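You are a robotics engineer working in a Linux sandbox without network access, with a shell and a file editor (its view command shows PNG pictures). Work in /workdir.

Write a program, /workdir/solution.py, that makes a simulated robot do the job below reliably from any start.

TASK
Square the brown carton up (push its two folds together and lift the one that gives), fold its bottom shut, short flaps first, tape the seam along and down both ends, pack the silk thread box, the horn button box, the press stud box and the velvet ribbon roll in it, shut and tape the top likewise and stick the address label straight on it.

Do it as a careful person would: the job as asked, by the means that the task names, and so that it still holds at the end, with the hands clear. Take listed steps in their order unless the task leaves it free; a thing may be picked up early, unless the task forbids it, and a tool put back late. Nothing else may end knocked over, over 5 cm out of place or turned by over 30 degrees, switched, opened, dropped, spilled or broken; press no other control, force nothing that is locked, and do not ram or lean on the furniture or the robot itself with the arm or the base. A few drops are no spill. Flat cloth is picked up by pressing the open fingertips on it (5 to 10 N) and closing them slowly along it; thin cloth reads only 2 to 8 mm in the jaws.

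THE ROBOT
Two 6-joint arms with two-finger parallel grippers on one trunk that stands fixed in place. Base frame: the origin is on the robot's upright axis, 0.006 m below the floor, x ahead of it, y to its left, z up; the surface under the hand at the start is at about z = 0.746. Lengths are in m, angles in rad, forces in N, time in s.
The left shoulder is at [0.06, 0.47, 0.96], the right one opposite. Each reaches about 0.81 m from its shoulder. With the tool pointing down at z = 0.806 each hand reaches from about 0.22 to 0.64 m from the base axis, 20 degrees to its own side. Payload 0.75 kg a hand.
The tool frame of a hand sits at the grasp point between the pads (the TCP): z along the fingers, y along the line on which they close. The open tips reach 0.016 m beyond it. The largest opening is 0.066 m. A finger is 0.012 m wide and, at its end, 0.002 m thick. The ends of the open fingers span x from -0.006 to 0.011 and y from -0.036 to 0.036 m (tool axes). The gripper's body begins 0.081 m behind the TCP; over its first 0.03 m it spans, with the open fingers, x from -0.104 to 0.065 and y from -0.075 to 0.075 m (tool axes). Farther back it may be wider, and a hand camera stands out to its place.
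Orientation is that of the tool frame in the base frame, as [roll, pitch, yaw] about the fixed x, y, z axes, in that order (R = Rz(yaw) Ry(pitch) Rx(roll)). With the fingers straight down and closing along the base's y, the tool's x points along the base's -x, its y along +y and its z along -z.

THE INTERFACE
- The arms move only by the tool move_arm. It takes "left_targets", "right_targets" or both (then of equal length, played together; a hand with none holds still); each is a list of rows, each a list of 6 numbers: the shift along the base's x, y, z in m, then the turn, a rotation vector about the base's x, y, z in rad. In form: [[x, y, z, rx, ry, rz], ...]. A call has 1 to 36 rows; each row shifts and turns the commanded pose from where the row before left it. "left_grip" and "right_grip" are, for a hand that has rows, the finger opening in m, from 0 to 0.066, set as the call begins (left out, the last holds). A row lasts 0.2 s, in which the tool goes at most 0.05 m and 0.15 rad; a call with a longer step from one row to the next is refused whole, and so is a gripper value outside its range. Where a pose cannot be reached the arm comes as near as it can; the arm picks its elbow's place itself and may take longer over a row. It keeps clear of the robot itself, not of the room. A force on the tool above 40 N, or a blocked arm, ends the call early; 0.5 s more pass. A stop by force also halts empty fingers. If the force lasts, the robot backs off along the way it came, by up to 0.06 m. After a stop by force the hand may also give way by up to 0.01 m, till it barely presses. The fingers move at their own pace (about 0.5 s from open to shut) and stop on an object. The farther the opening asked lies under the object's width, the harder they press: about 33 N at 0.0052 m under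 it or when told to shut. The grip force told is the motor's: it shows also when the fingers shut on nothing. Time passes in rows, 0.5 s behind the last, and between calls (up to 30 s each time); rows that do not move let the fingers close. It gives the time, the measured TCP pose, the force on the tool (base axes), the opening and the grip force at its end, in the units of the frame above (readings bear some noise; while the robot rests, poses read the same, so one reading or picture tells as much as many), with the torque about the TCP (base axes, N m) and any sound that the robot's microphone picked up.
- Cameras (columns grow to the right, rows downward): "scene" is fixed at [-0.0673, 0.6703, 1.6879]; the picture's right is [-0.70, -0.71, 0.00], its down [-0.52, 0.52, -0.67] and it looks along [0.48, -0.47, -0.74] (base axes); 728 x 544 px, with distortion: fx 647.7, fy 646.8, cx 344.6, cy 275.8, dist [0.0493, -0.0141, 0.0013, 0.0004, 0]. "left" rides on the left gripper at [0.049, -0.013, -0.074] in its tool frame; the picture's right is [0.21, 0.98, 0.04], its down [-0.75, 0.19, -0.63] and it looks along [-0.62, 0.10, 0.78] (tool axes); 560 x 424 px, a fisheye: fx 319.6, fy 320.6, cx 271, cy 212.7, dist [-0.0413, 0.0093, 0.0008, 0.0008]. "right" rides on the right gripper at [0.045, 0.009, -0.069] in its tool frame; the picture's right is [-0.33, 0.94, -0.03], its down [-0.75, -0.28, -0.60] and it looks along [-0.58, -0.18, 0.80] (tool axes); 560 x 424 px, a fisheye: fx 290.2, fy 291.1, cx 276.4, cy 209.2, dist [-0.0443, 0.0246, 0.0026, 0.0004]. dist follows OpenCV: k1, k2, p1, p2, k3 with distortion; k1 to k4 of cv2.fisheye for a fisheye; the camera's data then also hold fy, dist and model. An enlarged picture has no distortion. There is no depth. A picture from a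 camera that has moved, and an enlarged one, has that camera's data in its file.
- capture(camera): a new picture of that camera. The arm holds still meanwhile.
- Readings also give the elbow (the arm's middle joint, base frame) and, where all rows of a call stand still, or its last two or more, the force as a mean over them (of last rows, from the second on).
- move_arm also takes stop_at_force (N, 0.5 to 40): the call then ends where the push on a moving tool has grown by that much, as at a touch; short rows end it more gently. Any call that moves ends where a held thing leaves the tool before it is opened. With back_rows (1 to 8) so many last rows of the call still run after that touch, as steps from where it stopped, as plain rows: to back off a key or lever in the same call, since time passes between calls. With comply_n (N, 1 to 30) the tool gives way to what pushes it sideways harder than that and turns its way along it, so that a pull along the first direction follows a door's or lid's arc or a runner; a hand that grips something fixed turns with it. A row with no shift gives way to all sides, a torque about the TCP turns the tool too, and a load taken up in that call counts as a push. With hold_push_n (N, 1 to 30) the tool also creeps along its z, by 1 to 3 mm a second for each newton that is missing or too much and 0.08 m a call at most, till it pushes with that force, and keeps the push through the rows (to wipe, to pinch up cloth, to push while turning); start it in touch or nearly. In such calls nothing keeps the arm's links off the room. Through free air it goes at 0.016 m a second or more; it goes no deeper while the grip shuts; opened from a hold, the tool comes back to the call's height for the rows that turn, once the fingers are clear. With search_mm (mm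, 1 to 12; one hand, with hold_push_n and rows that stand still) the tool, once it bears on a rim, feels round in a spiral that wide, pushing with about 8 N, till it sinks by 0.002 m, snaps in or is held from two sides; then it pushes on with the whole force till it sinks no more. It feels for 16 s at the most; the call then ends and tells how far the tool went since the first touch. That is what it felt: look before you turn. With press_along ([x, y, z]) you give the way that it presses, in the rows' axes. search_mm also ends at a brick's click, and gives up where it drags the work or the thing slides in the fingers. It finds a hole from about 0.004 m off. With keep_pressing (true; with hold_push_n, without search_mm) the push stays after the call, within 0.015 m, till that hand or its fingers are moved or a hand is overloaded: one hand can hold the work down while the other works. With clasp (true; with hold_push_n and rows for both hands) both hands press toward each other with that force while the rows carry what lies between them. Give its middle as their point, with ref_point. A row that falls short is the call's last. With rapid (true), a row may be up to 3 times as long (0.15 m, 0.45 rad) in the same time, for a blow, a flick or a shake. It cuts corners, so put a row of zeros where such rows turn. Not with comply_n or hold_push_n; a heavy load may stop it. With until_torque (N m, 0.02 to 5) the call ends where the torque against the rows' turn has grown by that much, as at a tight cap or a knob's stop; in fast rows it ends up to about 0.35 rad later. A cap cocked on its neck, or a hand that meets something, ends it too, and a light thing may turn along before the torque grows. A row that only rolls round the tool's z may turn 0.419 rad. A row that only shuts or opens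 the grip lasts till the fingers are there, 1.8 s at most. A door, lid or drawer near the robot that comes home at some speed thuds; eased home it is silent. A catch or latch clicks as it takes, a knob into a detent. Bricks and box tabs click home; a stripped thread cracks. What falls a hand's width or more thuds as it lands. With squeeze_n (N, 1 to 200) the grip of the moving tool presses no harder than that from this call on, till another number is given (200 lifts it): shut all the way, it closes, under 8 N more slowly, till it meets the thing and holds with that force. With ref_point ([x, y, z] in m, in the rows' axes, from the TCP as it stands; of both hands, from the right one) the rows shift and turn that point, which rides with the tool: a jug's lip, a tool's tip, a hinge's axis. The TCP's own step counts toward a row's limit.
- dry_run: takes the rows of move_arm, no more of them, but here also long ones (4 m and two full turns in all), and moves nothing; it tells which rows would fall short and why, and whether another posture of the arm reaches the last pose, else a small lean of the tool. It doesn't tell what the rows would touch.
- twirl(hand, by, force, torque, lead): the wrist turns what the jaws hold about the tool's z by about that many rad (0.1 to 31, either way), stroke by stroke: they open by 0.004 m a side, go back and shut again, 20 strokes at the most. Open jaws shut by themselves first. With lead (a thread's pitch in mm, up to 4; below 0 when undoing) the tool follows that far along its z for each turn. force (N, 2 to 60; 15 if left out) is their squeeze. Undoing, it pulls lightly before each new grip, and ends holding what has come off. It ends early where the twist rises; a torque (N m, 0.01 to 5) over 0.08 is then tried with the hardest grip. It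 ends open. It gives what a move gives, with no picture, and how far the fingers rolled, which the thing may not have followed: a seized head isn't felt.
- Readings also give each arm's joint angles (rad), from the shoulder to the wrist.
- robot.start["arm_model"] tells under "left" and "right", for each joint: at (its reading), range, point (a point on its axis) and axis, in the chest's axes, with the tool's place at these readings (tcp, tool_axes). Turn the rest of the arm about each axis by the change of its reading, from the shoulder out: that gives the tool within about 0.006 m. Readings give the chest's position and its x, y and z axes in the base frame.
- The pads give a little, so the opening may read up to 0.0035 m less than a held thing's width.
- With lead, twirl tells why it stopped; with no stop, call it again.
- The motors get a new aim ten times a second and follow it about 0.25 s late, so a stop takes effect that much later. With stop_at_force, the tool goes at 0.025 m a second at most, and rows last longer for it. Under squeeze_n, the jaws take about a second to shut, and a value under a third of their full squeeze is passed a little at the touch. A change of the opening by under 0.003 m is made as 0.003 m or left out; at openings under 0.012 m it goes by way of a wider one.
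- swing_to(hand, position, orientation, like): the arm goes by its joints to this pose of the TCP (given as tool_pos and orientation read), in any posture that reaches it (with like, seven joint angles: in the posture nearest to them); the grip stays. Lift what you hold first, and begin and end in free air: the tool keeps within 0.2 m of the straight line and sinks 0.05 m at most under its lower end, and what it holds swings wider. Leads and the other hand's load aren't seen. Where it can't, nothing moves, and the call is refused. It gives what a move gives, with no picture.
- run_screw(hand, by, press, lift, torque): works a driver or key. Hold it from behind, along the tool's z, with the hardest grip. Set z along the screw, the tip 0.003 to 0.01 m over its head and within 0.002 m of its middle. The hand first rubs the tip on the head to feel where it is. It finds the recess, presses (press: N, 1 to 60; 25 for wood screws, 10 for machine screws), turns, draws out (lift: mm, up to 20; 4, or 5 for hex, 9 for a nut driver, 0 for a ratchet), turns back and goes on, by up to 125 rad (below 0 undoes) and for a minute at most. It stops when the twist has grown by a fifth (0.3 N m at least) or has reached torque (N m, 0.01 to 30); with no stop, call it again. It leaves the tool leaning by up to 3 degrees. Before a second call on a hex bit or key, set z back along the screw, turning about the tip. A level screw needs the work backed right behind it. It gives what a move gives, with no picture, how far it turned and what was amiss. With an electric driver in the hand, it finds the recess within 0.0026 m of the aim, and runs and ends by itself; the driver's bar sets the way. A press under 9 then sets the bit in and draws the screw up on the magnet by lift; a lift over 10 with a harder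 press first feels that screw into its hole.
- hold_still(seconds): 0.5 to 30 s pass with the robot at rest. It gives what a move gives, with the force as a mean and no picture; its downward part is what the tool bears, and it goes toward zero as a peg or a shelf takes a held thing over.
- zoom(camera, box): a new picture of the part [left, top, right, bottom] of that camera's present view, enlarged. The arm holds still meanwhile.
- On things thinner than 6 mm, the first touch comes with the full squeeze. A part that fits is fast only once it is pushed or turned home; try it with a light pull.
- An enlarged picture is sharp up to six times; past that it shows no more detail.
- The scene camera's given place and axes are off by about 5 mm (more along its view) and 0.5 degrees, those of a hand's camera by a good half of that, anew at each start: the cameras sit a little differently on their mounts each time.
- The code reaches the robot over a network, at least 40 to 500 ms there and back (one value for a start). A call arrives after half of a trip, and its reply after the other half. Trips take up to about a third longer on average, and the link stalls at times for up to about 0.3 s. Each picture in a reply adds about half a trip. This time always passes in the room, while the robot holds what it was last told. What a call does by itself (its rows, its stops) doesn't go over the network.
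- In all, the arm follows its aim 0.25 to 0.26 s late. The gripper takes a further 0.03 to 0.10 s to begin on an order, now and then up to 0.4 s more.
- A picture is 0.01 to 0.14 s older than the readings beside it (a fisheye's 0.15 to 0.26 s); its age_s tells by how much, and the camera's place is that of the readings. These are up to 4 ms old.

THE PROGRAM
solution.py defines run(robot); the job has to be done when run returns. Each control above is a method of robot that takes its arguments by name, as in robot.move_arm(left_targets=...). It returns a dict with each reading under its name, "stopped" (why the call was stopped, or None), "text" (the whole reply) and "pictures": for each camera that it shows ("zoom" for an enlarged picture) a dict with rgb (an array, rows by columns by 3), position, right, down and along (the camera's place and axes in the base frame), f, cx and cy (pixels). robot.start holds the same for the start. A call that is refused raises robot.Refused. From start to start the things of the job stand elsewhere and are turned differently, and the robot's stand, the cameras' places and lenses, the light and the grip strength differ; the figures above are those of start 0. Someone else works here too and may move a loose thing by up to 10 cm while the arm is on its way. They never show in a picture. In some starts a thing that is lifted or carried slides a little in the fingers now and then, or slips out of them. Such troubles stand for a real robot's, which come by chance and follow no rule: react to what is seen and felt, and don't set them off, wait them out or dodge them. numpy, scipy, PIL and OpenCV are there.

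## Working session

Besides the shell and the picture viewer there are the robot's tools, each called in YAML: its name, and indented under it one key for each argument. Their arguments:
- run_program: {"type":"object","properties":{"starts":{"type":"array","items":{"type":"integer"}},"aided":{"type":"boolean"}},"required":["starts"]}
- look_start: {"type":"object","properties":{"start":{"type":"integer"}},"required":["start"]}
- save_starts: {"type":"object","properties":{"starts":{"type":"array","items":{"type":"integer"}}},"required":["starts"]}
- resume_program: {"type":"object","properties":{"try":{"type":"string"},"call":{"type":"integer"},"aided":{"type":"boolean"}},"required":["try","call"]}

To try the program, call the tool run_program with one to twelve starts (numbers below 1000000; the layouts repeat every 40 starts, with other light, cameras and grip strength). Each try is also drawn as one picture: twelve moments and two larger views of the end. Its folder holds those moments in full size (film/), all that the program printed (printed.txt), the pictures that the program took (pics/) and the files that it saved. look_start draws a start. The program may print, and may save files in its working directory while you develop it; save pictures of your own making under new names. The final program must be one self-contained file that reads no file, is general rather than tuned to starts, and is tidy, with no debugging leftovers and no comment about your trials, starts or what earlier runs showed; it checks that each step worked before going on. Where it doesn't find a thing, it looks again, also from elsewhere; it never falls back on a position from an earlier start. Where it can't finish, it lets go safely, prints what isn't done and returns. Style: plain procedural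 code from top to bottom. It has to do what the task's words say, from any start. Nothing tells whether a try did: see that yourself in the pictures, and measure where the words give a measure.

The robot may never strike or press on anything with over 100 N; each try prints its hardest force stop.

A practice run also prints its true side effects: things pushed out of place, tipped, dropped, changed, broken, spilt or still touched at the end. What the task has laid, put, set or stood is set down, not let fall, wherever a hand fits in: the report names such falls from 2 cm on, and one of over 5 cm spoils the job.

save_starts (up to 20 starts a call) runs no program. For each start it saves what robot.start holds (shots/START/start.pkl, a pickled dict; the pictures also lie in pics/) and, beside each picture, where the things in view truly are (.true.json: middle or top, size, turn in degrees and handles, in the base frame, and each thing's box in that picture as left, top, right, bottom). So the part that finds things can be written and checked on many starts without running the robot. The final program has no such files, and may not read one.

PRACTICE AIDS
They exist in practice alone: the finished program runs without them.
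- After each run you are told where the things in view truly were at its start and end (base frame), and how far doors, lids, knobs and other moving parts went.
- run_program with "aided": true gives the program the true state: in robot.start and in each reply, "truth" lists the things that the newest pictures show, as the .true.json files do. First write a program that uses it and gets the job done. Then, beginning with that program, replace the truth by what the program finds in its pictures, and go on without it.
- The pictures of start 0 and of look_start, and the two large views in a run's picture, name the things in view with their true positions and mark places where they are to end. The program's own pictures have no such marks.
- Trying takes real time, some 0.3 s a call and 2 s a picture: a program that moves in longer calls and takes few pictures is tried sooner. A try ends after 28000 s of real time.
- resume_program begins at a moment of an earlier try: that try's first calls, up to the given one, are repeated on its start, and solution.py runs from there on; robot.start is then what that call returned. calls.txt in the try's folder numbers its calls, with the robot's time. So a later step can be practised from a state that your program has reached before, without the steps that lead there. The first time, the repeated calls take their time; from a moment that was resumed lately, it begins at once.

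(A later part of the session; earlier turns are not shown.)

```bash
cd /workdir && sed -n 330,762p src/5_job.py
```

```text
    def span():
        return np.linalg.norm(pose("left")[0] - pose("right")[0])

    def level(side, p, m, force):
        return np.r_[pushing(side, p, m, force)[0][:2], p[2]], m

    def push(*stages, step=0.006):
        """Go through stages of opening angle, angle of the lower wall, force, shift to the left and lean of the left hand."""
        fine = [stage for a, b in zip(stages, stages[1:]) for stage in np.linspace(a, b, 7)[1:]]
        move([level("left", left + y * (by - 0.012) + k @ fold_shifts(a, front)[0], rot(lean * part) @ left_axes, -line * min(force, 7))
              for a, front, force, by, part in fine],
             [level("right", right + y * (by + 0.012) + k @ fold_shifts(a, front)[1], right_axes, line * force)
              for a, front, force, by, _ in fine], step=step)

    for force, up in ((12, 0.004), (18, 0.004), (23, 0.004), (28, 0.0055), (32, 0.003)):
        right[2] = floor + up
        move([(left, left_axes)], [(right + y * 0.004, right_axes)], step=0.004)
        settle("right", within=0.001)
        push((2, 0, 0, 0, 0), (2, 0, force, 0, 0), step=0.004)
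        flat_span = span()
        push((2, 0, force, 0, 0), (6, 0, force, 0, 0), (14, 0, min(force, 18), 0, 0), (30, 0, 10, 0, 0))
        if span() < flat_span - 0.007:
            break
        push((30, 0, 10, 0, 0), (2, 0, 10, 0, 0))
    else:
        push((2, 0, 10, 0, 0), (2, 0, -6, 0, 0))
        raise Trouble("neither fold gives")
    push((30, 0, 8, 0, 0), (66, 14, 4, 0, 0))
    push((66, 14, 4, 0, 0), (100, 36, 4, 0, 0), (137, 66, 4, 0, 0), step=0.012)
    wait(10)
    push((137, 66, 4, 0, 0), (126, 54, 4, 0.036, 0), (114, 38, 3, 0.026, 0.7), (104, 14, 2, 0, 1), step=0.012)
    go("left", *away, step=0.005)
    shift("right", -y * 0.04, step=0.005)
    move([(away[0] + Z * 0.06 + y * 0.02, away[1])], [(aim("right")[0] + Z * 0.05 - y * 0.03, right_axes)])
    S["room"]["walls"] = [tube_block(*opened(o, k))]


def work_place():
    """Where the carton is to stand: on the board, clear of gun and feeder, and handy for both arms."""
    o, b = S["board"]
    for spot in board_spots(lambda p: np.linalg.norm((p[:2] - [0.39, -0.175]) * [1.2, 1]), 0.01):
        c = spot + Z * (HINGE[0] + FLAP)
        ray = c - SHOULDER["right"]
        k = spin(Z, heading_of(ray) + np.interp(np.linalg.norm(ray[:2]), [0.4, 0.45, 0.48], [0, -7, -11]))
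        if ((c - o) @ b)[0] > -0.1 and apart([tube_block(c, k)], S["room"]["gun"] + S["room"]["feeder"] + S["room"]["label"]) > 0.075:
            return c, k
    raise Trouble("there is no place for the carton")


def stand_up(c, k, shear):
    """Take the lying carton by its upper bottom flap and stand it on its top flaps at the work place.
    A short drag over the board at the end pulls it square."""
    S["room"]["walls"] = [tube_block(c, k)]
    way = choose("stand the carton up", standing_ways(c, k, shear), standing_margin)
    travel("right", way, 0.04)
    settle("right")
    go("right", *way[1], step=0.01)
    nip("right")
    hold("right", "carton")
    move(right=way[2:-1], step=0.012)
    settle("right")
    hold("right")
    note_carton(*S["place"], [0] * 4)
    shift("right", -Z * 0.04, step=0.006)
    shift("right", S["place"][1][:, 1] * 0.03, step=0.005)
    grip("right", 0.036)
    go("right", *way[-1])


# ---------------------------------------------------------------- flaps

def sweep(i, goal):
    return np.linspace(S["flaps"][i] + (-22 if goal > 0 else 38), goal, 9)


def push_way(i, option, goal, reach):
    """The poses in which a fingertip comes down beside a flap and pushes it in to an angle."""
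    c, k = S["carton"]
    offset, m = option
    points = []
    for angle in sweep(i, goal):
        hinge, axes = flap_frame(c, k, i, angle)
        points.append(hinge + axes @ [math.copysign(0.005, goal), 0, np.interp(abs(angle), [20, 80], [0.06, reach])] + offset)
    return [(p, m) for p in (np.r_[points[0][:2], c[2] + LID + FLAP + 0.025], *points)]


def push_margin(side, i, option, goal, reach, **options):
    flap = [[flap_block(*S["carton"], i, sorted((a, goal, S["flaps"][i]))[1])] for a in (S["flaps"][i], *sweep(i, goal))]
    return margin(side, push_way(i, option, goal, reach), near=flap, skip=FLAPS[i:i + 1], **options)


def slanting(headings, offset=(0, 0)):
    k = S["carton"][1]
    return [(k[:, :2] @ offset, k @ tool(tilt, heading, roll)) for tilt, heading, roll in
            product((35, 45, 25, 55, 65, 15, 75), headings, (0, 180, 90, -90))]


def upright():
    k = S["carton"][1]
    return [(k[:, 0] * across, k @ spin(Y, pitch) @ spin(X, bank) @ frame(-Z, sign * X)) for bank, pitch, across, sign in
            product((0, 10, -10, 20), (10, -10, 20, -20, 0), (-0.03, -0.015, -0.045, 0, 0.02, 0.035), (1, -1))]


def way_back(way):
    return way[-2:3:-2] + way[:1]


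def push_flap(side, i, options, goal, reach):
    """Push a flap to an angle while the other hand holds the carton, and stay there. Gives the way back."""
    option = choose(f"push the {FLAPS[i]}", options, lambda option: push_margin(
        side, i, option, goal, reach, touch=() if i % 2 else CARTON, beside=resting(other(side))))
    way = push_way(i, option, goal, reach)
    travel(side, way, 0.0)
    move(**{side: way[1:]}, step=0.012)
    return way_back(way)


def bend_short_flaps(goal):
    """Push both short flaps at once, so that the carton stays where it is."""
    index = {"left": 1, "right": 3}

    def way(side, option):
        return push_way(index[side], option, goal, 0.045)

    plan = choose_pair("bend the short flaps", {"left": slanting((-90, -110, -70, -130, -50)), "right": slanting((90, 70, 110, 50))}, way,
                       lambda side, option: push_margin(side, index[side], option, goal, 0.045, touch=CARTON if goal > 0 else ()))
    ways = {side: way(side, plan[side]) for side in SIDES}
    for side in SIDES[::-1]:
        travel(side, ways[side], 0.0)
    move(**{side: ways[side][1:2] for side in SIDES})
    move(**{side: ways[side][2:] for side in SIDES})
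    wait(6)
    move(**{side: way_back(ways[side]) for side in SIDES})
    note_flaps({i: 0.53 * goal for i in index.values()})


def pinch_way(i, option, goal):
    """The poses in which a hand comes to a flap's edge, takes it by its faces and turns it to an angle."""
    along, pitch, sign = option
    poses = []
    for angle in np.linspace(S["flaps"][i], goal, 9):
        hinge, axes = flap_frame(*S["carton"], i, angle)
        z = axes @ spin(X, -pitch) @ -Z
        poses.append((hinge + axes @ [0, along, FLAP - 0.024], frame(z, sign * np.cross(z, axes[:, 0]))))
    return [drawn_back(*poses[0]), *poses]


def drawn_back(p, m):
    return p - m[:, 2] * 0.06, m


def pinch(ways):
    """Take flaps by their faces, at the start of these ways."""
    for side in sorted(ways, reverse=True):
        travel(side, ways[side], 0.036)
    settle(*ways)
    move(**{side: way[1:2] for side, way in ways.items()}, step=0.012)
    for side in ways:
        nip(side)


def release(ways):
    """Let go of flaps at the end of these ways."""
    move(**{side: way[-1:] for side, way in ways.items()}, turn=0.07)
    for side in ways:
        grip(side, 0.02)
    move(**{side: [drawn_back(*way[-1])] for side, way in ways.items()}, step=0.015)


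def brace():
    """Crease the left flap inward on its own. It then keeps the open tube from shearing flat under a push."""
    options = product((60, 56, 52, 48, 44), product((0, 0.02, -0.02, 0.035, -0.035), (0, 10, -10, 20, -20), (1, -1)))
    goal, option = choose("crease the left flap", options, lambda both: margin(
        "right", pinch_way(1, both[1], both[0]), 0.02, skip=FLAPS[1:2]), 0.004)
    way = pinch_way(1, option, goal)
    pinch({"right": way})
    move(right=way[2:], turn=0.07)
    wait(10)
    release({"right": pinch_way(1, option, 0.55 * goal)})
    note_flaps({1: 0.5 * goal})


def hold_seam():
    """Bring the far flap down beside the near one, and pin both with the open left hand."""
    c, k = S["carton"]
    hold_down(([(c + k @ [x, y - 0.0006 * abs(turn), LID + z], k @ tool(tilt, -90 + turn, roll))
                for x, z in ((0.032, 0.08), (0.028, 0.045), (0.008, 0.025), (0, 0))]
               for y, turn, tilt, roll in product((0.078, 0.085), (0, 12, -12, 24, -24), (35, 45, 55, 25), (0, 180))),
              0.066, resting("right"), 16)


def fold_shut():
    """Fold the short flaps in, then the long ones over them, and leave the left hand pressing on the seam.
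    A long flap jams on short ones that stand up, so one of those is creased far in and the other held down
    till the first long flap lies over both."""
    option = choose("fold the far flap", product((0.083,), (70, 60, 80, 50), (1, -1)),
                    lambda option: margin("left", pinch_way(0, option, 60), 0.02, skip=FLAPS[:2], touch=("walls",)), 0.01)
    pinch({"left": pinch_way(0, option, 60)})
    if min(S["flaps"][1::2]) < 80 or S["flaps"][0] < 25:
        back = push_flap("right", 1, upright(), 145, 0.038)
        wait(10)
        move(right=back)
        note_flaps({1: 82})
        back = push_flap("right", 3, slanting((90, 70, 110, 50), (-0.02, 0)), 105, 0.05)
        move(left=pinch_way(0, option, 60)[2:], turn=0.07)
        wait(5)
        move(left=pinch_way(0, option, 34)[-1:], turn=0.07)
        move(right=back)
    move(left=pinch_way(0, option, 34)[-1:], turn=0.07)
    note_flaps({0: 33, 1: 86, 3: 86})
    back = push_flap("right", 2, slanting((70, 45, 90, 20), (0, 0.033)), 105, 0.045)
    note_carton(S["carton"][0] + (pose("left")[0] - aim("left")[0]) * [1, 1, 0], S["carton"][1], [33, 90, 90, 90])
    release({"left": pinch_way(0, option, 34)})
    hold_seam()
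    move(right=back[-1:])
    note_flaps({0: 90})


# ---------------------------------------------------------------- taping

def hold_down(ways, opening, beside, force):
    """Pin the carton with the left hand, by the first of these ways that is clear of the blocks beside."""
    way = choose("hold the carton down", ways, lambda way: margin("left", way, opening, touch=CARTON, beside=beside))
    travel("left", way, opening)
    settle("left")
    move(left=way[1:], step=0.008)
    pin("left", *way[-1], force)


def gun_way(gun, turn):
    """The poses in which the right hand comes down on the gun's handle. They keep the wrist from going straight."""
    g, k = gun
    return [(g + k @ HANDLE + Z * up, k @ spin(Z, turn) @ spin(X, turn / 2 + bank) @ GUN_GRASP)
            for up, bank in ((0.11, 8), (0.08, 8), (0.05, 6), (0.025, 3), (0, 0))]


def best_gun_way(gun):
    """The room that the bare hand has on its best way to the gun at a place, and that way."""
    held, S["held"]["right"] = S["held"]["right"], []
    ways = [(min(0.008, margin("right", way, 0.05, touch=("board",), skip=("gun",))), way)
            for way in (gun_way(gun, turn) for turn in (0, 3, 6, 9, 12))]
    S["held"]["right"] = held
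    return max(ways, key=lambda both: both[0])


def gun_room(place):
    return apart(gun_blocks(*place), STAND + blocks_but("board", "gun"))


def gun_place(aside):
    """The nearest place where the gun lies free and can be taken, from one this far to the right of its first."""
    shifts = sorted(product(np.arange(-0.03, 0.1, 0.015), np.arange(-0.075, 0.05, 0.015), (0, 0.01, 0.02)), key=np.linalg.norm)
    (o, b), (g, k) = S["board"], S["home"]
    places = ((g + k @ [x, y - aside, 0], k @ spin(Z, 800 * turn)) for x, y, turn in shifts)
    return choose("lay the tape gun down", (place for place in places if np.all(np.abs((place[0] - o) @ b)[:2] < BOARD - 0.02)),
                  lambda place: min(best_gun_way(place)[0], gun_room(place)), 0.008)


def gun_near(place, far, degrees):
    g, k = S["gun"]
    return np.linalg.norm(g - place[0]) < far and abs(heading_of(k[:, 0] @ place[1])) < degrees


def gun_stayed():
    """Look at the gun, and tell whether it lies where it was thought to."""
    before = S["gun"]
    find_gun()
    return gun_near(before, 0.015, 10)


def grip_handle():
    if not 0.017 < grip("right", 0.0, squeeze_n=200) < 0.027:
        raise Trouble("the tape gun's handle was missed")


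def drag_gun(goal):
    """Take the gun's handle from above, and drag the gun to another place."""
    def ways():
        g, k = S["gun"]
        short = heading_of(goal[1][:, 0] @ k)
        for turn, tilt, roll in product((short, short - math.copysign(360, short)), (0, -12, 12, -24), (180, 0)):
            places = [(g + (goal[0] - g) * min(1, 1.5 * part), k @ spin(Z, turn * part ** 1.5)) for part in np.linspace(0, 1, 13)]
            way = dragging(g + k @ (HANDLE + [-0.025, 0, 0.004]), k @ tool(tilt, 0, roll), places)
            yield [(way[0][0] + Z * 0.09, way[0][1]), *way, (way[-1][0] + Z * 0.09, way[-1][1])], places

    def best_way():
        return choose("drag the tape gun", ways(), lambda both: min(
            margin("right", both[0], 0.05, touch=("board",), skip=("gun",)),
            min(map(gun_room, both[1][2:])) - min(0, gun_room(S["gun"]) - 0.004)), 0.008)[0]

    for _ in range(3):
        travel("right", best_way(), 0.05)
        if gun_stayed():
            break
    way = best_way()
    travel("right", way)
    settle("right")
    go("right", *way[1], step=0.012)
    grip_handle()
    move(right=way[2:-1], step=0.008, turn=0.06)
    grip("right", 0.05)
    note_lying_gun(*goal)
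    go("right", *way[-1])
    find_gun()


def raising_way(at, lift):
    """The poses in which the gun is tipped up on its nose, lifted and swung round. Held level, it would swivel in the jaws."""
    (g, k), (p, m) = S["gun"], at
    nose = g + k @ (ROLLER * [1, 1, 0] + X * ROLLER_RADIUS)
    handy = SHOULDER["right"] + unit((p - SHOULDER["right"]) * [1, 1, 0]) * 0.37
    way = []
    for part in np.linspace(0, 1, 7)[1:]:
        tip = spin(k[:, 1], 45 * part)
        way.append((np.r_[(p + (handy - p) * part)[:2], (nose + tip @ (p - nose))[2] + 0.01], spin(Z, 24 * part) @ tip @ m))
    p, m = way[-1]
    return way + [(p + Z * lift, spin(Z, turn) @ m) for turn in np.linspace(0, 130, 7)]


def take_gun():
    """Take the tape gun by its handle, after dragging it to where the hand has room for that, and bring it to the carton."""
    for _ in range(4):
        if best_gun_way(S["gun"])[0] < 0.002 or not gun_near(S["home"], 0.15, 35):
            drag_gun(gun_place(0.0))
        travel("right", best_gun_way(S["gun"])[1], 0.05)
        if gun_stayed() and best_gun_way(S["gun"])[0] > -0.001:
            break
    else:
        raise Trouble("the tape gun doesn't come within reach")
    way = best_gun_way(S["gun"])[1]
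    move(right=way[1:3])
    settle("right")
    move(right=way[3:], step=0.008)
    grip_handle()
    note_gun(*gun_in_jaws(np.zeros(6)))
    move(right=choose("raise the tape gun", (raising_way(way[-1], lift) for lift in (0.05, 0.1, 0.15, 0.2)),
                      lambda raising: margin("right", raising[6:], 0.022, beside=resting("left"))), step=0.012)
    travel("right", taping_way(-45))
    slip = find_roller()
    if np.linalg.norm(slip[:3]) > 0.007 or np.linalg.norm(slip[3:]) > 9 * DEG:
        raise Trouble("the tape gun has slid in the jaws")


def put_gun_back(aside):
    """Lay the gun down about this far to the right of its first place. If it hangs lower than it should, it is let go sooner."""
    place = gun_place(aside)
    way = best_gun_way(place)[1]
    travel("right", way)
    with suppress(Trouble):
        find_roller()
    lowest = min(c[2] - np.abs(k[2]) @ half for c, k, half in moved(S["held"]["right"], *way[-1]))
    way = [(p + Z * np.clip(place[0][2] - lowest - 0.007, 0, 0.025), m) for p, m in way]
    move(right=way[1:4])
    settle("right")
    move(right=way[4:], step=0.006)
    grip("right", 0.05)
    hold("right")
    note_lying_gun(*place)
    move(right=way[3::-1])


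def roller_at(along, up, lean):
    """The hand's pose for the roller's middle at a place over the seam (mm), the handle trailing by lean."""
    c, k = S["carton"]
    offset, gun = S["roller"]
    m = k @ spin(X, lean) @ np.column_stack([-Z, -Y, -X]) @ gun.T
    return c + k @ [0, along / 1000, LID + up / 1000] - m @ offset, m


def taping_way(lean):
    stops = [(-160, -30, 0), (-95, -35, 0), (-95, -8, 0), (-125, 30, 0), *((y, 1, 0) for y in range(-100, -20, 10)), (60, 1, -20),
             (130, 26, lean + 10), (138, 15, lean), (95, -50, lean), (100, -50, -25), (145, -50, -25), (145, 50, -25)]
    return [roller_at(*stop) for stop in stops]


def roll_on(*stops, step=0.006):
    """Lead the roller through stops; tells what was heard."""
    move(right=[roller_at(*stop) for stop in stops], step=step, turn=0.06)
    return str(S["reply"].get("heard") or "")


def roll_wall(end, first, last, lean):
    """Press the roller on an end wall till the tape is heard to take, and roll it on to another height.
    The gun gives way backward and downward, so the aim lies inside the wall and higher. Gives where it ends."""
    def pressed(depth, up):
        return end - math.copysign(1, end) * depth, up + depth * (0.1 - 0.0055 * lean), lean

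    roll_on(pressed(-14, first), step=0.01)
    settle("right")
    for depth in range(8, 45, 4):
        if "rip" in roll_on(pressed(depth, first)):
            along = pressed(depth + (9 if last > first else 4), 0)[0]
            roll_on(pressed(depth + 4, first), (along, (3 * first + last) / 4, lean), (along, last, lean))
            return along
    raise Trouble("the tape doesn't take")


def tape():
    """Lay one strip up the right end, along the seam and down the left end, while the left hand holds the carton."""
    c, k = S["carton"]
    top = c + Z * LID
    end = (HALF[1] + CARD / 2 + ROLLER_RADIUS) * 1000
    lean = choose("tape the seam", (-62, -58, -55, -52, -48), lambda lean: margin("right", taping_way(lean)[-6:], 0.022, skip=CARTON), 0.008, -0.005)
    swept = [b for stop in ((-30, 12, 0), (20, 12, -10), (60, 12, -20), (110, 12, -30), (end, -40, lean))
             for q in postures("right", [roller_at(*stop)])[1] for b in arm_blocks("right", q, 0.022)]
    pin("left", *S["pinned"]["left"], 16)
    roll_wall(-end, -36, -8, 0)
    roll_on((-end - 4, -4, 0), (-end - 4, 32, 0), (-94, 32, 0), step=0.01)
    roll_on((-94, 1, 0))
    roll_on((-30, 1, 0))
    unpin("left")
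    hold_down(([(top + k @ [sign * 0.058, y, z], k @ tool(tilt, -90 - sign * turn, roll)) for z in (0.03, 0)]
               for y, sign, tilt, turn, roll in
               product((0.045, 0.07, 0.085), (1, -1), (40, 50, 60, 70), (45, 35, 60, 25), (180, 0, 90, -90, 135, -135))), 0.0, swept, 16)
    roll_on((20, 1, -10), (60, 1, -20))
    roll_on((112, 2, -30))
    roll_on((end + 10, 26, lean + 10), (end + 18, 15, lean), step=0.01)
    along = roll_wall(end, -14, -54, lean)
    for lean in (-35, -25, -18):
        if "snap" in roll_on((along, -54, lean)):
            break
    roll_on((end + 25, -54, lean), step=0.01)
    S["taped"] = True
    roll_on((end + 25, 50, lean), (0, 70, -10), (-end, 70, 0), step=0.02)
    unpin("left")


# ---------------------------------------------------------------- turning over and packing

def turning_way(option):
    """The right hand's poses to pinch the lower near flap, to roll the carton over and to let it down."""
    yaw, tilt = option
    c, k = S["carton"]
```

```bash
cd /workdir && cat src/1_arm.py src/3_things.py
```

```text
import math
from contextlib import suppress
from itertools import groupby, product

import cv2
import numpy as np
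from scipy import ndimage
from scipy.linalg import block_diag
from scipy.spatial import KDTree
from scipy.spatial.transform import Rotation

X, Y, Z = np.eye(3)
DEG = np.pi / 180
SIDES = ("left", "right")
SHOULDER = {"left": np.array([0.06, 0.47, 0.96]), "right": np.array([0.06, -0.47, 0.96])}
MIRROR = {"left": np.array([-1, 1, 1, -1, 1, -1]), "right": np.ones(6)}
UPPER, BEND, FORE, HAND = 0.30585, 0.19595, 0.3, 0.1997
LOW = np.array([-3.0, -1.75, 0.36, -3.0, -1.78, -3.0])
HIGH = np.array([3.0, 1.21, 3.05, 3.0, 2.16, 3.0])
STIFFNESS = np.array([150, 265, 227, 60, 100, 10])
TIP = np.array([0.002, 0, 0.016])

BASE = {side: (SHOULDER[side], np.eye(3)) for side in SIDES}
ZERO = {side: np.zeros(6) for side in SIDES}
S = {}


class Trouble(Exception):
    """A step can't be done, or didn't work."""


# ---------------------------------------------------------------- geometry

def unit(v):
    v = np.asarray(v, float)
    return v / np.linalg.norm(v)


def rot(v):
    x, y, z = v
    a = math.sqrt(x * x + y * y + z * z) + 1e-12
    k = np.array([[0, -z, y], [z, 0, -x], [-y, x, 0]]) / a
    return np.eye(3) + math.sin(a) * k + (1 - math.cos(a)) * k @ k


def rotvec(m):
    return Rotation.from_matrix(m).as_rotvec()


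def frame(z, x):
    """Tool axes with the fingers along z and the camera's side toward x."""
    z = unit(z)
    x = unit(x - np.dot(x, z) * z)
    return np.column_stack([x, np.cross(z, x), z])


def spin(axis, degrees):
    return rot(axis * degrees * DEG)


def tool(tilt, heading, roll):
    """Tool axes that are tilted from straight down toward a heading; at roll 0 the camera is underneath."""
    return spin(Z, heading) @ spin(Y, 180 - tilt) @ spin(Z, roll)


def heading_of(v):
    return math.atan2(v[1], v[0]) / DEG


# ---------------------------------------------------------------- arms
# A pose is (place of the fingertips' middle, tool axes). BASE and ZERO hold where each arm truly stands
# and what its joint readings lack, as far as the cameras have shown.

def chain(q, shoulder, axes):
    """Elbow, wrist, fingertips and tool axes at these joint angles."""
    base = axes @ rot(Z * q[0])
    elbow = shoulder + base @ rot(Y * (q[1] + BEND)) @ Z * UPPER
    arm = base @ rot(Y * (q[1] + q[2]))
    wrist = elbow + arm @ Z * FORE
    m = arm @ rot(Z * q[3]) @ rot(Y * q[4]) @ rot(Z * q[5])
    return elbow, wrist, wrist + m @ (Z * HAND + TIP), m


def forward(side, q):
    return chain(q, *BASE[side])


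def as_read(side, q):
    """The pose that the robot takes the hand to have at these joint angles."""
    return chain(q - ZERO[side], SHOULDER[side], np.eye(3))[2:]


def arm_angles(wrist):
    """The first three joint angles for the wrist at a place, counted from the shoulder."""
    d = np.linalg.norm(wrist)
    e = math.acos((d * d - UPPER ** 2 - FORE ** 2) / (2 * UPPER * FORE))
    lift = math.acos(wrist[2] / d) - math.atan2(FORE * math.sin(e), UPPER + FORE * math.cos(e))
    return math.atan2(wrist[1], wrist[0]), lift - BEND, e + BEND


def within_range(side, q):
    return min((q - ZERO[side] - LOW).min(), (HIGH + ZERO[side] - q).min())


def posture(side, p, m, bend=0):
    """The joint angles that reach a pose, with the wrist bent down (1), up (-1) or either way; or None."""
    shoulder, axes = BASE[side]
    wrist = (p - m @ (Z * HAND + TIP) - shoulder) @ axes
    if not 0.05 < np.linalg.norm(wrist) < UPPER + FORE:
        return None
    q0, q1, q2 = arm_angles(wrist)
    n = (axes @ rot(Z * q0) @ rot(Y * (q1 + q2))).T @ m
    for s in [bend] if bend else (1, -1):
        q = np.array([q0, q1, q2, math.atan2(s * n[1, 2], s * n[0, 2]),
                      s * math.atan2(math.hypot(n[0, 2], n[1, 2]), n[2, 2]), math.atan2(s * n[2, 1], -s * n[2, 0])])
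        if within_range(side, q) > 0:
            return q
    return None


def next_posture(side, p, m, last):
    """The joint angles for a pose that the arm comes to from others without a jump, or None."""
    for bend in (np.sign(last[4]), -np.sign(last[4])):
        q = posture(side, p, m, bend)
        if q is not None and (np.abs(q - last).max() < 1.6 or abs(q[4]) + abs(last[4]) < 0.3 and np.abs(q - last).max() < 3):
            return q
    return None


def joints(side):
    return np.delete(np.array(S["reply"][side + "_joint angles"], float), 2) * MIRROR[side] + ZERO[side]


def pose(side):
    return forward(side, joints(side))[2:]


def aim(side):
    """Where the hand was last sent."""
    return S[side]["aim"]


def width(side):
    return S["reply"][side + "_grip_width"]


def reset_aim(side):
    """Take up the arm from where it stopped."""
    q, drag = joints(side), np.zeros(6)
    S[side] = dict(sent=as_read(side, q + lead(side, q, drag)), aim=pose(side), q=q, drag=drag, trim=np.zeros(6), known=False)


def lead(side, q, drag):
    """By how much the joints must be led to make up for their sag and friction."""
    r = np.linalg.norm((forward(side, q)[1] - SHOULDER[side])[:2]) - 0.45
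    sag = np.array([0, 24 + 62 * r, 6.3, 0, 0, 0])
    friction = np.array([3.4, 20 + 35 * r, 9 + 10 * r, 4, 5, 4])
    return (friction * drag - sag) / 1000


def pushing(side, p, m, force):
    """The pose to aim at so that the fingertips, held up at p, push with a force."""
    q = posture(side, p, m)
    if q is None:
        return p, m
    torque = np.array([(forward(side, q + d)[2] - p) @ force for d in np.eye(6) * 1e-5]) / 1e-5
    return forward(side, np.clip(q + torque / STIFFNESS, LOW + ZERO[side] + 0.001, HIGH + ZERO[side] - 0.001))[2:]


def step_between(a, b):
    return np.r_[(b[0] - b[1] @ TIP) - (a[0] - a[1] @ TIP), rotvec(b[1] @ a[1].T)]


def advance(side, arm, q):
    """Move an arm's aim on to these joint angles, and give the row that leads there."""
    drag = np.clip(arm["drag"] + (q - arm["q"]) / 0.002, -1, 1)
    trim = arm["trim"] * np.exp(-np.abs(q - arm["q"]).max() / 0.5)
    sent = as_read(side, np.clip(q + lead(side, q, drag) + trim, LOW - 0.04 + ZERO[side], HIGH + 0.005 + ZERO[side]))
    row = step_between(arm["sent"], sent)
    arm.update(sent=sent, aim=forward(side, q)[2:], q=q, drag=drag, trim=trim)
    return row


def drive(routes, **options):
    """Take arms through lists of joint angles."""
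    arms = {s: dict(S[s]) for s in routes}
    rows = {s: [] for s in routes}
    for qs in zip(*routes.values()):
        steps = {s: advance(s, arms[s], q) for s, q in zip(routes, qs)}
        parts = 1 + int(max(max(np.linalg.norm(v[:3]) / 0.049, np.linalg.norm(v[3:]) / 0.149) for v in steps.values()))
        for s in routes:
            rows[s] += [(steps[s] / parts).tolist()] * parts
    for i in range(0, max(map(len, rows.values())), 36):
        S["reply"] = S["robot"].move_arm(**{s + "_targets": rows[s][i:i + 36] for s in routes}, **options)
        if S["reply"]["stopped"] or "out of reach" in S["reply"]["text"]:
            for s in SIDES if S["reply"]["stopped"] else routes:
                if s in routes or s not in S["pinned"] or S["reply"][s + "_contact_force"][2] < 15:
                    reset_aim(s)
            raise Trouble(S["reply"]["stopped"] or "a hand fell short")
    for s, arm in arms.items():
        if arm["q"][4] * joints(s)[4] < -0.01:
            arm["q"] = joints(s)
    S.update(arms)


def move(left=None, right=None, step=0.025, turn=0.12, **options):
    """Take one hand or both straight through lists of poses."""
    ways = {s: [aim(s), *way] for s, way in zip(SIDES, (left, right)) if way is not None}
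    routes = {s: [S[s]["q"]] for s in ways}
    for legs in zip(*(zip(way, way[1:]) for way in ways.values())):
        legs = [(p0, m0, p - p0, rotvec(m @ m0.T)) for (p0, m0), (p, m) in legs]
        n = 1 + int(max(max(np.linalg.norm(dp) / step, np.linalg.norm(dm) / turn) for _, _, dp, dm in legs))
        for (s, (p, m, dp, dm)), k in product(zip(ways, legs), np.arange(1, n + 1) / n):
            q = next_posture(s, p + k * dp, rot(k * dm) @ m, routes[s][-1])
            if q is None:
                raise Trouble(f"the {s} hand can't reach {np.round(p + k * dp, 3)}")
            routes[s].append(q)
    drive({s: route[1:] for s, route in routes.items()}, **options)


def go(side, p, m=None, **options):
    move(**{side: [(p, aim(side)[1] if m is None else m)]}, **options)


def shift(side, by, **options):
    go(side, aim(side)[0] + by, **options)


def grip(side, opening, **options):
    move(**{side: [aim(side)] * 3, side + "_grip": opening}, **options)
    return width(side)


def settle(*sides, within=0.0025):
    """In free air, take out what is left between the aim and the reading."""
    for _ in range(2):
        off = [s for s in sides if np.linalg.norm(aim(s)[0] - pose(s)[0]) > within]
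        if not off:
            return
        for s in off:
            arm = S[s]
            arm["trim"] = np.clip(arm["trim"] + arm["q"] - joints(s), -0.08, 0.08)
            arm["q"] = joints(s)
        move(**{s: [aim(s)] for s in off})


def take_up(side, q=None):
    """Swing a free hand to joint angles, or to where it is; after that its commanded pose is known."""
    q = joints(side) if q is None else q
    p, m = as_read(side, q)
    S["reply"] = S["robot"].swing_to(hand=side, position=(p - m @ TIP).tolist(),
                                     orientation=Rotation.from_matrix(m).as_euler("xyz").tolist(),
                                     like=np.insert((q - ZERO[side]) * MIRROR[side], 2, 0).tolist())
    reset_aim(side)
    if S["reply"]["stopped"]:
        raise Trouble(S["reply"]["stopped"])
    S[side].update(sent=(p, m), aim=forward(side, q)[2:], drag=np.array([0, 1, 0.6, 0, 0, 0]), known=True)


def pin(side, p, m, force):
    """Press down on a spot, and keep pressing."""
    way = [] if side in S["pinned"] else [(p, m)]
    S["pinned"][side] = p, m
    move(**{side: way + [pushing(side, p, m, -Z * force)]}, step=0.008)


def unpin(side):
    p, m = S["pinned"].pop(side)
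    move(**{side: [(p, m), (p + Z * 0.018, m), (p + Z * 0.025 - m[:, 2] * 0.03, m)]}, step=0.008)


def wait(seconds):
    while seconds > 0:
        S["reply"] = S["robot"].hold_still(seconds=float(np.clip(seconds, 0.5, 30)))
        seconds -= 30


# ---------------------------------------------------------------- the things of the job
# The standing carton has x across the seam, y along it and z up, from the middle of its walls.
# Its walls and upper flaps count round from +x; a flap's angle is 0 upright and 90 shut.

BOARD = np.array([0.18, 0.43])
HALF = np.array([0.0765, 0.1065])
HINGE = np.array([0.0505, 0.0465])
FLAP, CARD = 0.075, 0.0035
LID = HINGE[0] + CARD / 2
FLAPS = ("far flap", "left flap", "near flap", "right flap")
CARTON = ("walls", *FLAPS)
GOODS = {"silk thread box": (85, 45, 32), "horn button box": (60, 48, 30), "press stud box": (70, 42, 26),
         "velvet ribbon roll": (52, 52, 28)}
HANDLE, ROLLER, ROLLER_RADIUS = np.array([-0.03, -0.017, 0.016]), np.array([0.141, -0.051, 0.029]), 0.012
GUN_GRASP = tool(36, 0, 180)


def wall_frame(c, k, i, shear):
    """The middle of a wall, and axes with x out of its outer face and z up."""
    return c + k @ spin(Z, 90 * i + shear * (1 - i % 2)) @ X * HALF[i % 2], k @ spin(Z, 90 * i + shear * (i % 2))


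def flap_frame(c, k, i, angle):
    """The middle of a flap's crease, and axes with x out of its outer face and z toward its edge."""
    o, m = wall_frame(c, k, i, S["shear"])
    return o + m[:, 2] * HINGE[i % 2], m @ spin(Y, -angle)


def flap_block(c, k, i, angle):
    wide = HALF[1 - i % 2] * 1000 - 1
    return block(*flap_frame(c, k, i, angle), (-2, -wide, 0), (2, wide, FLAP * 1000))


def note_carton(c, k, flaps, shear=0.0):
    S.update(carton=(c, k), flaps=list(flaps), shear=shear)
    wide, high, depth = 1000 * HALF[::-1], 1000 * HINGE, 1000 * (c - S["board"][0])[2]
    S["room"]["walls"] = [block(*wall_frame(c, k, i, shear), (-2, -wide[i % 2], -depth), (2, wide[i % 2], high[i % 2]))
                          for i in range(4)]
    for i, name in enumerate(FLAPS):
        S["room"][name] = [flap_block(c, k, i, flaps[i])]


def note_flaps(angles):
    note_carton(*S["carton"], [angles.get(i, a) for i, a in enumerate(S["flaps"])], S["shear"])


def flat_block(o, k):
    return block(o, k, (-126, -362, 0), (126, 0, 12))


def tube_block(c, k):
    return c, k, np.r_[HALF + CARD / 2, HINGE[0] + FLAP]


def closed_block(c, k):
    return block(c, k, (-79, -109, -126), (79, 109, 53))


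def gun_blocks(g, m):
    return [block(g, m, *corners) for corners in (
        ((-20, -24, 0), (90, 40, 58)), ((3, -47, 0), (67, 63, 58)), ((-153, -32, 12), (-20, -2, 46)),
        ((60, -63, 0), (153, -25, 58)))]


def note_lying_gun(g, m):
    S["gun"], S["room"]["gun"] = (g, m), gun_blocks(g, m)


def ground(p):
    """The place under a point, on the board or on the table beside it."""
    o, b = S["board"]
    return np.r_[p[:2], o[2] - 0.012 * np.any(np.abs((p - o) @ b)[:2] > BOARD)]
```

```bash
cd /workdir && cat src/2_room.py
```

```text
# ---------------------------------------------------------------- room to move
# A block is (middle, axes, half sizes). S["room"] names lists of blocks; S["held"] has those in each hand.

def block(o, m, low, high):
    """A block from two corners, in mm along the axes m from o."""
    low, high = np.array(low) / 1000, np.array(high) / 1000
    return o + m @ (low + high) / 2, m, (high - low) / 2


def moved(blocks, p, m):
    return [(p + m @ c, m @ k, half) for c, k, half in blocks]


STAND = [block(np.zeros(3), np.eye(3), *corners) for corners in (
    ((-300, -610, 775), (182, 610, 820)), ((-290, -50, 820), (-180, 50, 1600)),
    ((0, 415, 820), (115, 525, 960)), ((0, -525, 820), (115, -415, 960)),
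    ((0, 415, 820), (148, 525, 885)), ((0, -525, 820), (148, -415, 885)))]
BODY = [block(-TIP, np.eye(3), *corners) for corners in (
    ((-26, -76, -98), (30, 76, -73)), ((-34, -25, -185), (25, 25, -98)), ((-110, -25, -137), (-34, 25, -93)),
    ((30, -28, -92), (68, 28, -62)), ((-45, -45, -245), (45, 45, -180)))]
FINGER = np.array([(x, y, z) for z, xs, ys in (
    (16, (-4, 8), (0, 2)), (0, (-8, 12), (1, 9)), (-15, (-13, 17), (2, 16)), (-30, (-19, 24), (4, 23)),
    (-45, (-24, 35), (6, 27)), (-60, (-16, 26), (6, 27))) for x in xs for y in ys]) / 1000 - TIP
FINGER = np.vstack([FINGER, (FINGER[4:] + FINGER[:-4]) / 2])


def fingers(opening):
    finger = FINGER + Y * opening / 2
    return np.vstack([finger, finger * [1, -1, 1]])


def forearm(side, q):
    return block(forward(side, q)[0], rot(Z * q[0]) @ rot(Y * (q[1] + q[2])), (-35, -40, -30), (35, 40, 300))


def upper_arm(side, q):
    return block(SHOULDER[side], rot(Z * q[0]) @ rot(Y * q[1]), (-35, -45, -40), (35, 45, 340))


def arm_blocks(side, q, opening):
    wide = opening * 500
    jaws = [block(-TIP, np.eye(3), (low, -thick - wide, back), (high, thick + wide, front))
            for low, high, thick, back, front in ((-24, 35, 27, -73, -28), (-16, 20, 19, -28, -5), (-7, 11, 8, -5, 16))]
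    return moved(BODY + jaws + S["held"][side], *forward(side, q)[2:]) + [forearm(side, q)]


def distance(points, blocks):
    """The least distance of points from blocks; below zero inside one."""
    if not blocks or not len(points):
        return 1.0
    c, m, half = (np.array(v) for v in zip(*blocks))
    d = np.abs((points - c[:, None]) @ m) - half[:, None]
    deep = d.max(-1).min()
    return deep if deep < 0 else math.sqrt((np.maximum(d, 0) ** 2).sum(-1).min())


def apart(some, others):
    """The least gap between two lists of blocks, by their separating axes; below zero if they overlap."""
    if not some or not others:
        return 1.0
    c, m, a = (np.array(v)[:, None] for v in zip(*some))
    d, k, b = (np.array(v)[None] for v in zip(*others))
    r, t = m.swapaxes(2, 3) @ k, m.swapaxes(2, 3) @ (d - c)[..., None]
    a, b, s = a[..., None], b[:, :, None], np.abs(r) + 1e-6
    u, v = [1, 2, 0], [2, 0, 1]
    faces = np.maximum(np.abs(t) - a - (s * b).sum(3, keepdims=True),
                       np.abs((t * r).sum(2, keepdims=True)) - b - (s * a).sum(2, keepdims=True))
    edges = (np.abs(t[:, :, v] * r[:, :, u] - t[:, :, u] * r[:, :, v]) - a[:, :, u] * s[:, :, v] - a[:, :, v] * s[:, :, u]
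             - b[..., u] * s[..., v] - b[..., v] * s[..., u]) / np.sqrt(np.maximum(1 - r * r, 1e-16))
    return np.maximum(faces, edges).max((2, 3)).min()


def other(side):
    return SIDES[side == "left"]


def blocks_but(*names):
    return [b for name, blocks in S["room"].items() if name not in names for b in blocks]


def clearance(side, q, opening, touch=(), skip=(), near=(), beside=()):
    """The room round an arm. Its fingers and load may meet what touch names and the blocks near;
    beside are the other arm's blocks."""
    p, m = forward(side, q)[2:]
    tips, body, load = p + fingers(opening) @ m.T, [*moved(BODY, p, m), forearm(side, q)], moved(S["held"][side], p, m)
    untouched, robot = blocks_but(*touch, *skip), [(c, k, half + 0.01) for c, k, half in (*STAND, *beside)]
    return min(distance(tips, untouched + robot), apart(load, untouched + robot), apart(body, [*blocks_but(*skip), *near, *robot]),
               apart(body[:4] + load, [upper_arm(side, q)]))


def slack(side, q):
    """How far the joints are from their ends and the wrist from straight, as a length to compare with a clearance."""
    return min(within_range(side, q), abs(q[4]) - 0.1) * 0.1


def postures(side, poses):
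    """The least slack and the joint angles along poses. The wrist bends the way that takes less turning, if it can."""
    found = [(-1.0, [])]
    for bend in (1, -1):
        qs = []
        for at in poses:
            q = next_posture(side, *at, qs[-1]) if qs else posture(side, *at, bend)
            if q is None:
                break
            qs.append(q)
        else:
            found.append((min(slack(side, q) for q in qs), qs))
    return max(found, key=lambda f: min(f[0], 0.02) - 0.0001 * sum(abs(q[3]) for q in f[1][:1]))


def margin(side, poses, opening=0.0, near=None, **options):
    """The least room that an arm has along poses; below zero if it can't go there."""
    least, qs = postures(side, poses)
    for q, blocks in zip(qs, near or [()] * len(qs)):
        least = min(least, clearance(side, q, opening, near=blocks, **options))
        if least < -0.005:
            break
    return least


def resting(side):
    """The blocks of an arm where it is."""
    return arm_blocks(side, joints(side), width(side))


def choose(what, options, score, enough=0.015, least=0.002):
    """The first option that leaves enough room, or else the one that leaves most."""
    best, most = None, least
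    for option in options:
        room = score(option)
        if room > most:
            best, most = option, room
        if room >= enough:
            break
    if best is None:
        raise Trouble(f"there is no room to {what}")
    return best


def choose_pair(what, options, way, score, opening=0.0, enough=0.015):
    """An option for each hand, such that both have room and their ways keep apart."""
    good = {}
    for side in SIDES:
        good[side] = []
        for option in options[side]:
            room = min(score(side, option), enough)
            if room > 0:
                good[side].append((room, option, postures(side, way(side, option))[1]))
            if sum(found[0] >= enough for found in good[side]) >= 25:
                break

    def together(pair):
        left, right = pair
        apart = min(clearance("left", a, 0.0, skip=S["room"], beside=arm_blocks("right", b, opening))
                    for a, b in zip(left[2], right[2]))
        return min(left[0], right[0], apart)

    ranked = [list(enumerate(sorted(good[side], key=lambda found: -found[0])[:25])) for side in SIDES]
    pairs = sorted(product(*ranked), key=lambda pair: pair[0][0] + pair[1][0])
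    left, right = choose(what, ((a[1], b[1]) for a, b in pairs), together, enough)
    return {"left": left[1], "right": right[1]}


def hold(side, name=None, blocks=(), at=None):
    """Note what a hand carries, from its blocks in the room while the hand is at a pose."""
    p, m = at or pose(side)
    S["load"][side], S["held"][side] = name, moved(blocks, -m.T @ p, m.T)


def travel(side, way, opening=None):
    """Go through free air to the first of some poses, by a detour if the direct line is too tight."""
    if not S[side]["known"]:
        take_up(side)
    ahead = postures(side, way)[1] or postures(side, way[:1])[1]
    if not ahead:
        raise Trouble(f"the {side} hand can't reach {np.round(way[0][0], 3)}")
    start, end = S[side]["q"], ahead[0]
    beside = resting(other(side))
    wide = max(width(side), opening or 0)
    ends = [(q, clearance(side, q, wide, beside=beside) - 0.004) for q in (start, end)]

    def route(vias):
        stops = [start]
        for q in (*vias, end):
            if q[4] * stops[-1][4] < 0:
                straight = q + (stops[-1] - q) * q[4] / (q[4] - stops[-1][4])
                stops += [straight + np.eye(6)[4] * math.copysign(0.2, bend) for bend in (-q[4], q[4])]
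            stops.append(q)
        return [q for a, b in zip(stops, stops[1:]) for q in np.linspace(a, b, int(np.abs(b - a).max() / 0.08) + 2)[1:]]

    def spare(qs):
        least = 1.0
        for q in qs[::3] + qs[1::3] + qs[2::3]:
            wanted = min(0.035, *(room + 0.04 * np.abs(q - e).max() for e, room in ends))
            least = min(least, clearance(side, q, wide, beside=beside) - wanted)
            if least < -0.015:
                break
        return least

    def raised(q, by):
        wrist = forward(side, q)[1] - SHOULDER[side] + Z * by
        return np.r_[arm_angles(wrist * min(1, 0.56 / np.linalg.norm(wrist))), q[3:]]

    def detours():
        yield []
        for by in (0.05, 0.1, 0.17, 0.25, 0.35):
            yield [raised((start + end) / 2, by)]
            yield [raised(start, by), raised(end, by)]
        random = np.random.default_rng(0)
        for spread in np.linspace(0.2, 0.9, 200):
            vias = [np.clip(raised(q, 0.12) + random.normal(0, spread, 6) * [0.5, 0.5, 0.5, 1, 0.6, 1], LOW + 0.15, HIGH - 0.15)
                    for q in (start, end)]
            if all(abs(q[4]) > 0.2 for q in vias):
                yield vias

    qs = choose(f"move the {side} hand", map(route, detours()), spare, enough=0, least=-0.015)
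    # The wrist passes through straight by its bend alone; a swing does that more surely than rows.
    for _, part in groupby([q for q in qs[:-1] if abs(q[4]) > 0.15] + qs[-1:], lambda q: q[4] > 0):
        part = list(part)
        if part[0][4] * S[side]["q"][4] < 0:
            with suppress(S["robot"].Refused):
                take_up(side, part[0])
        drive({side: part}, **({} if opening is None else {side + "_grip": opening}))
```

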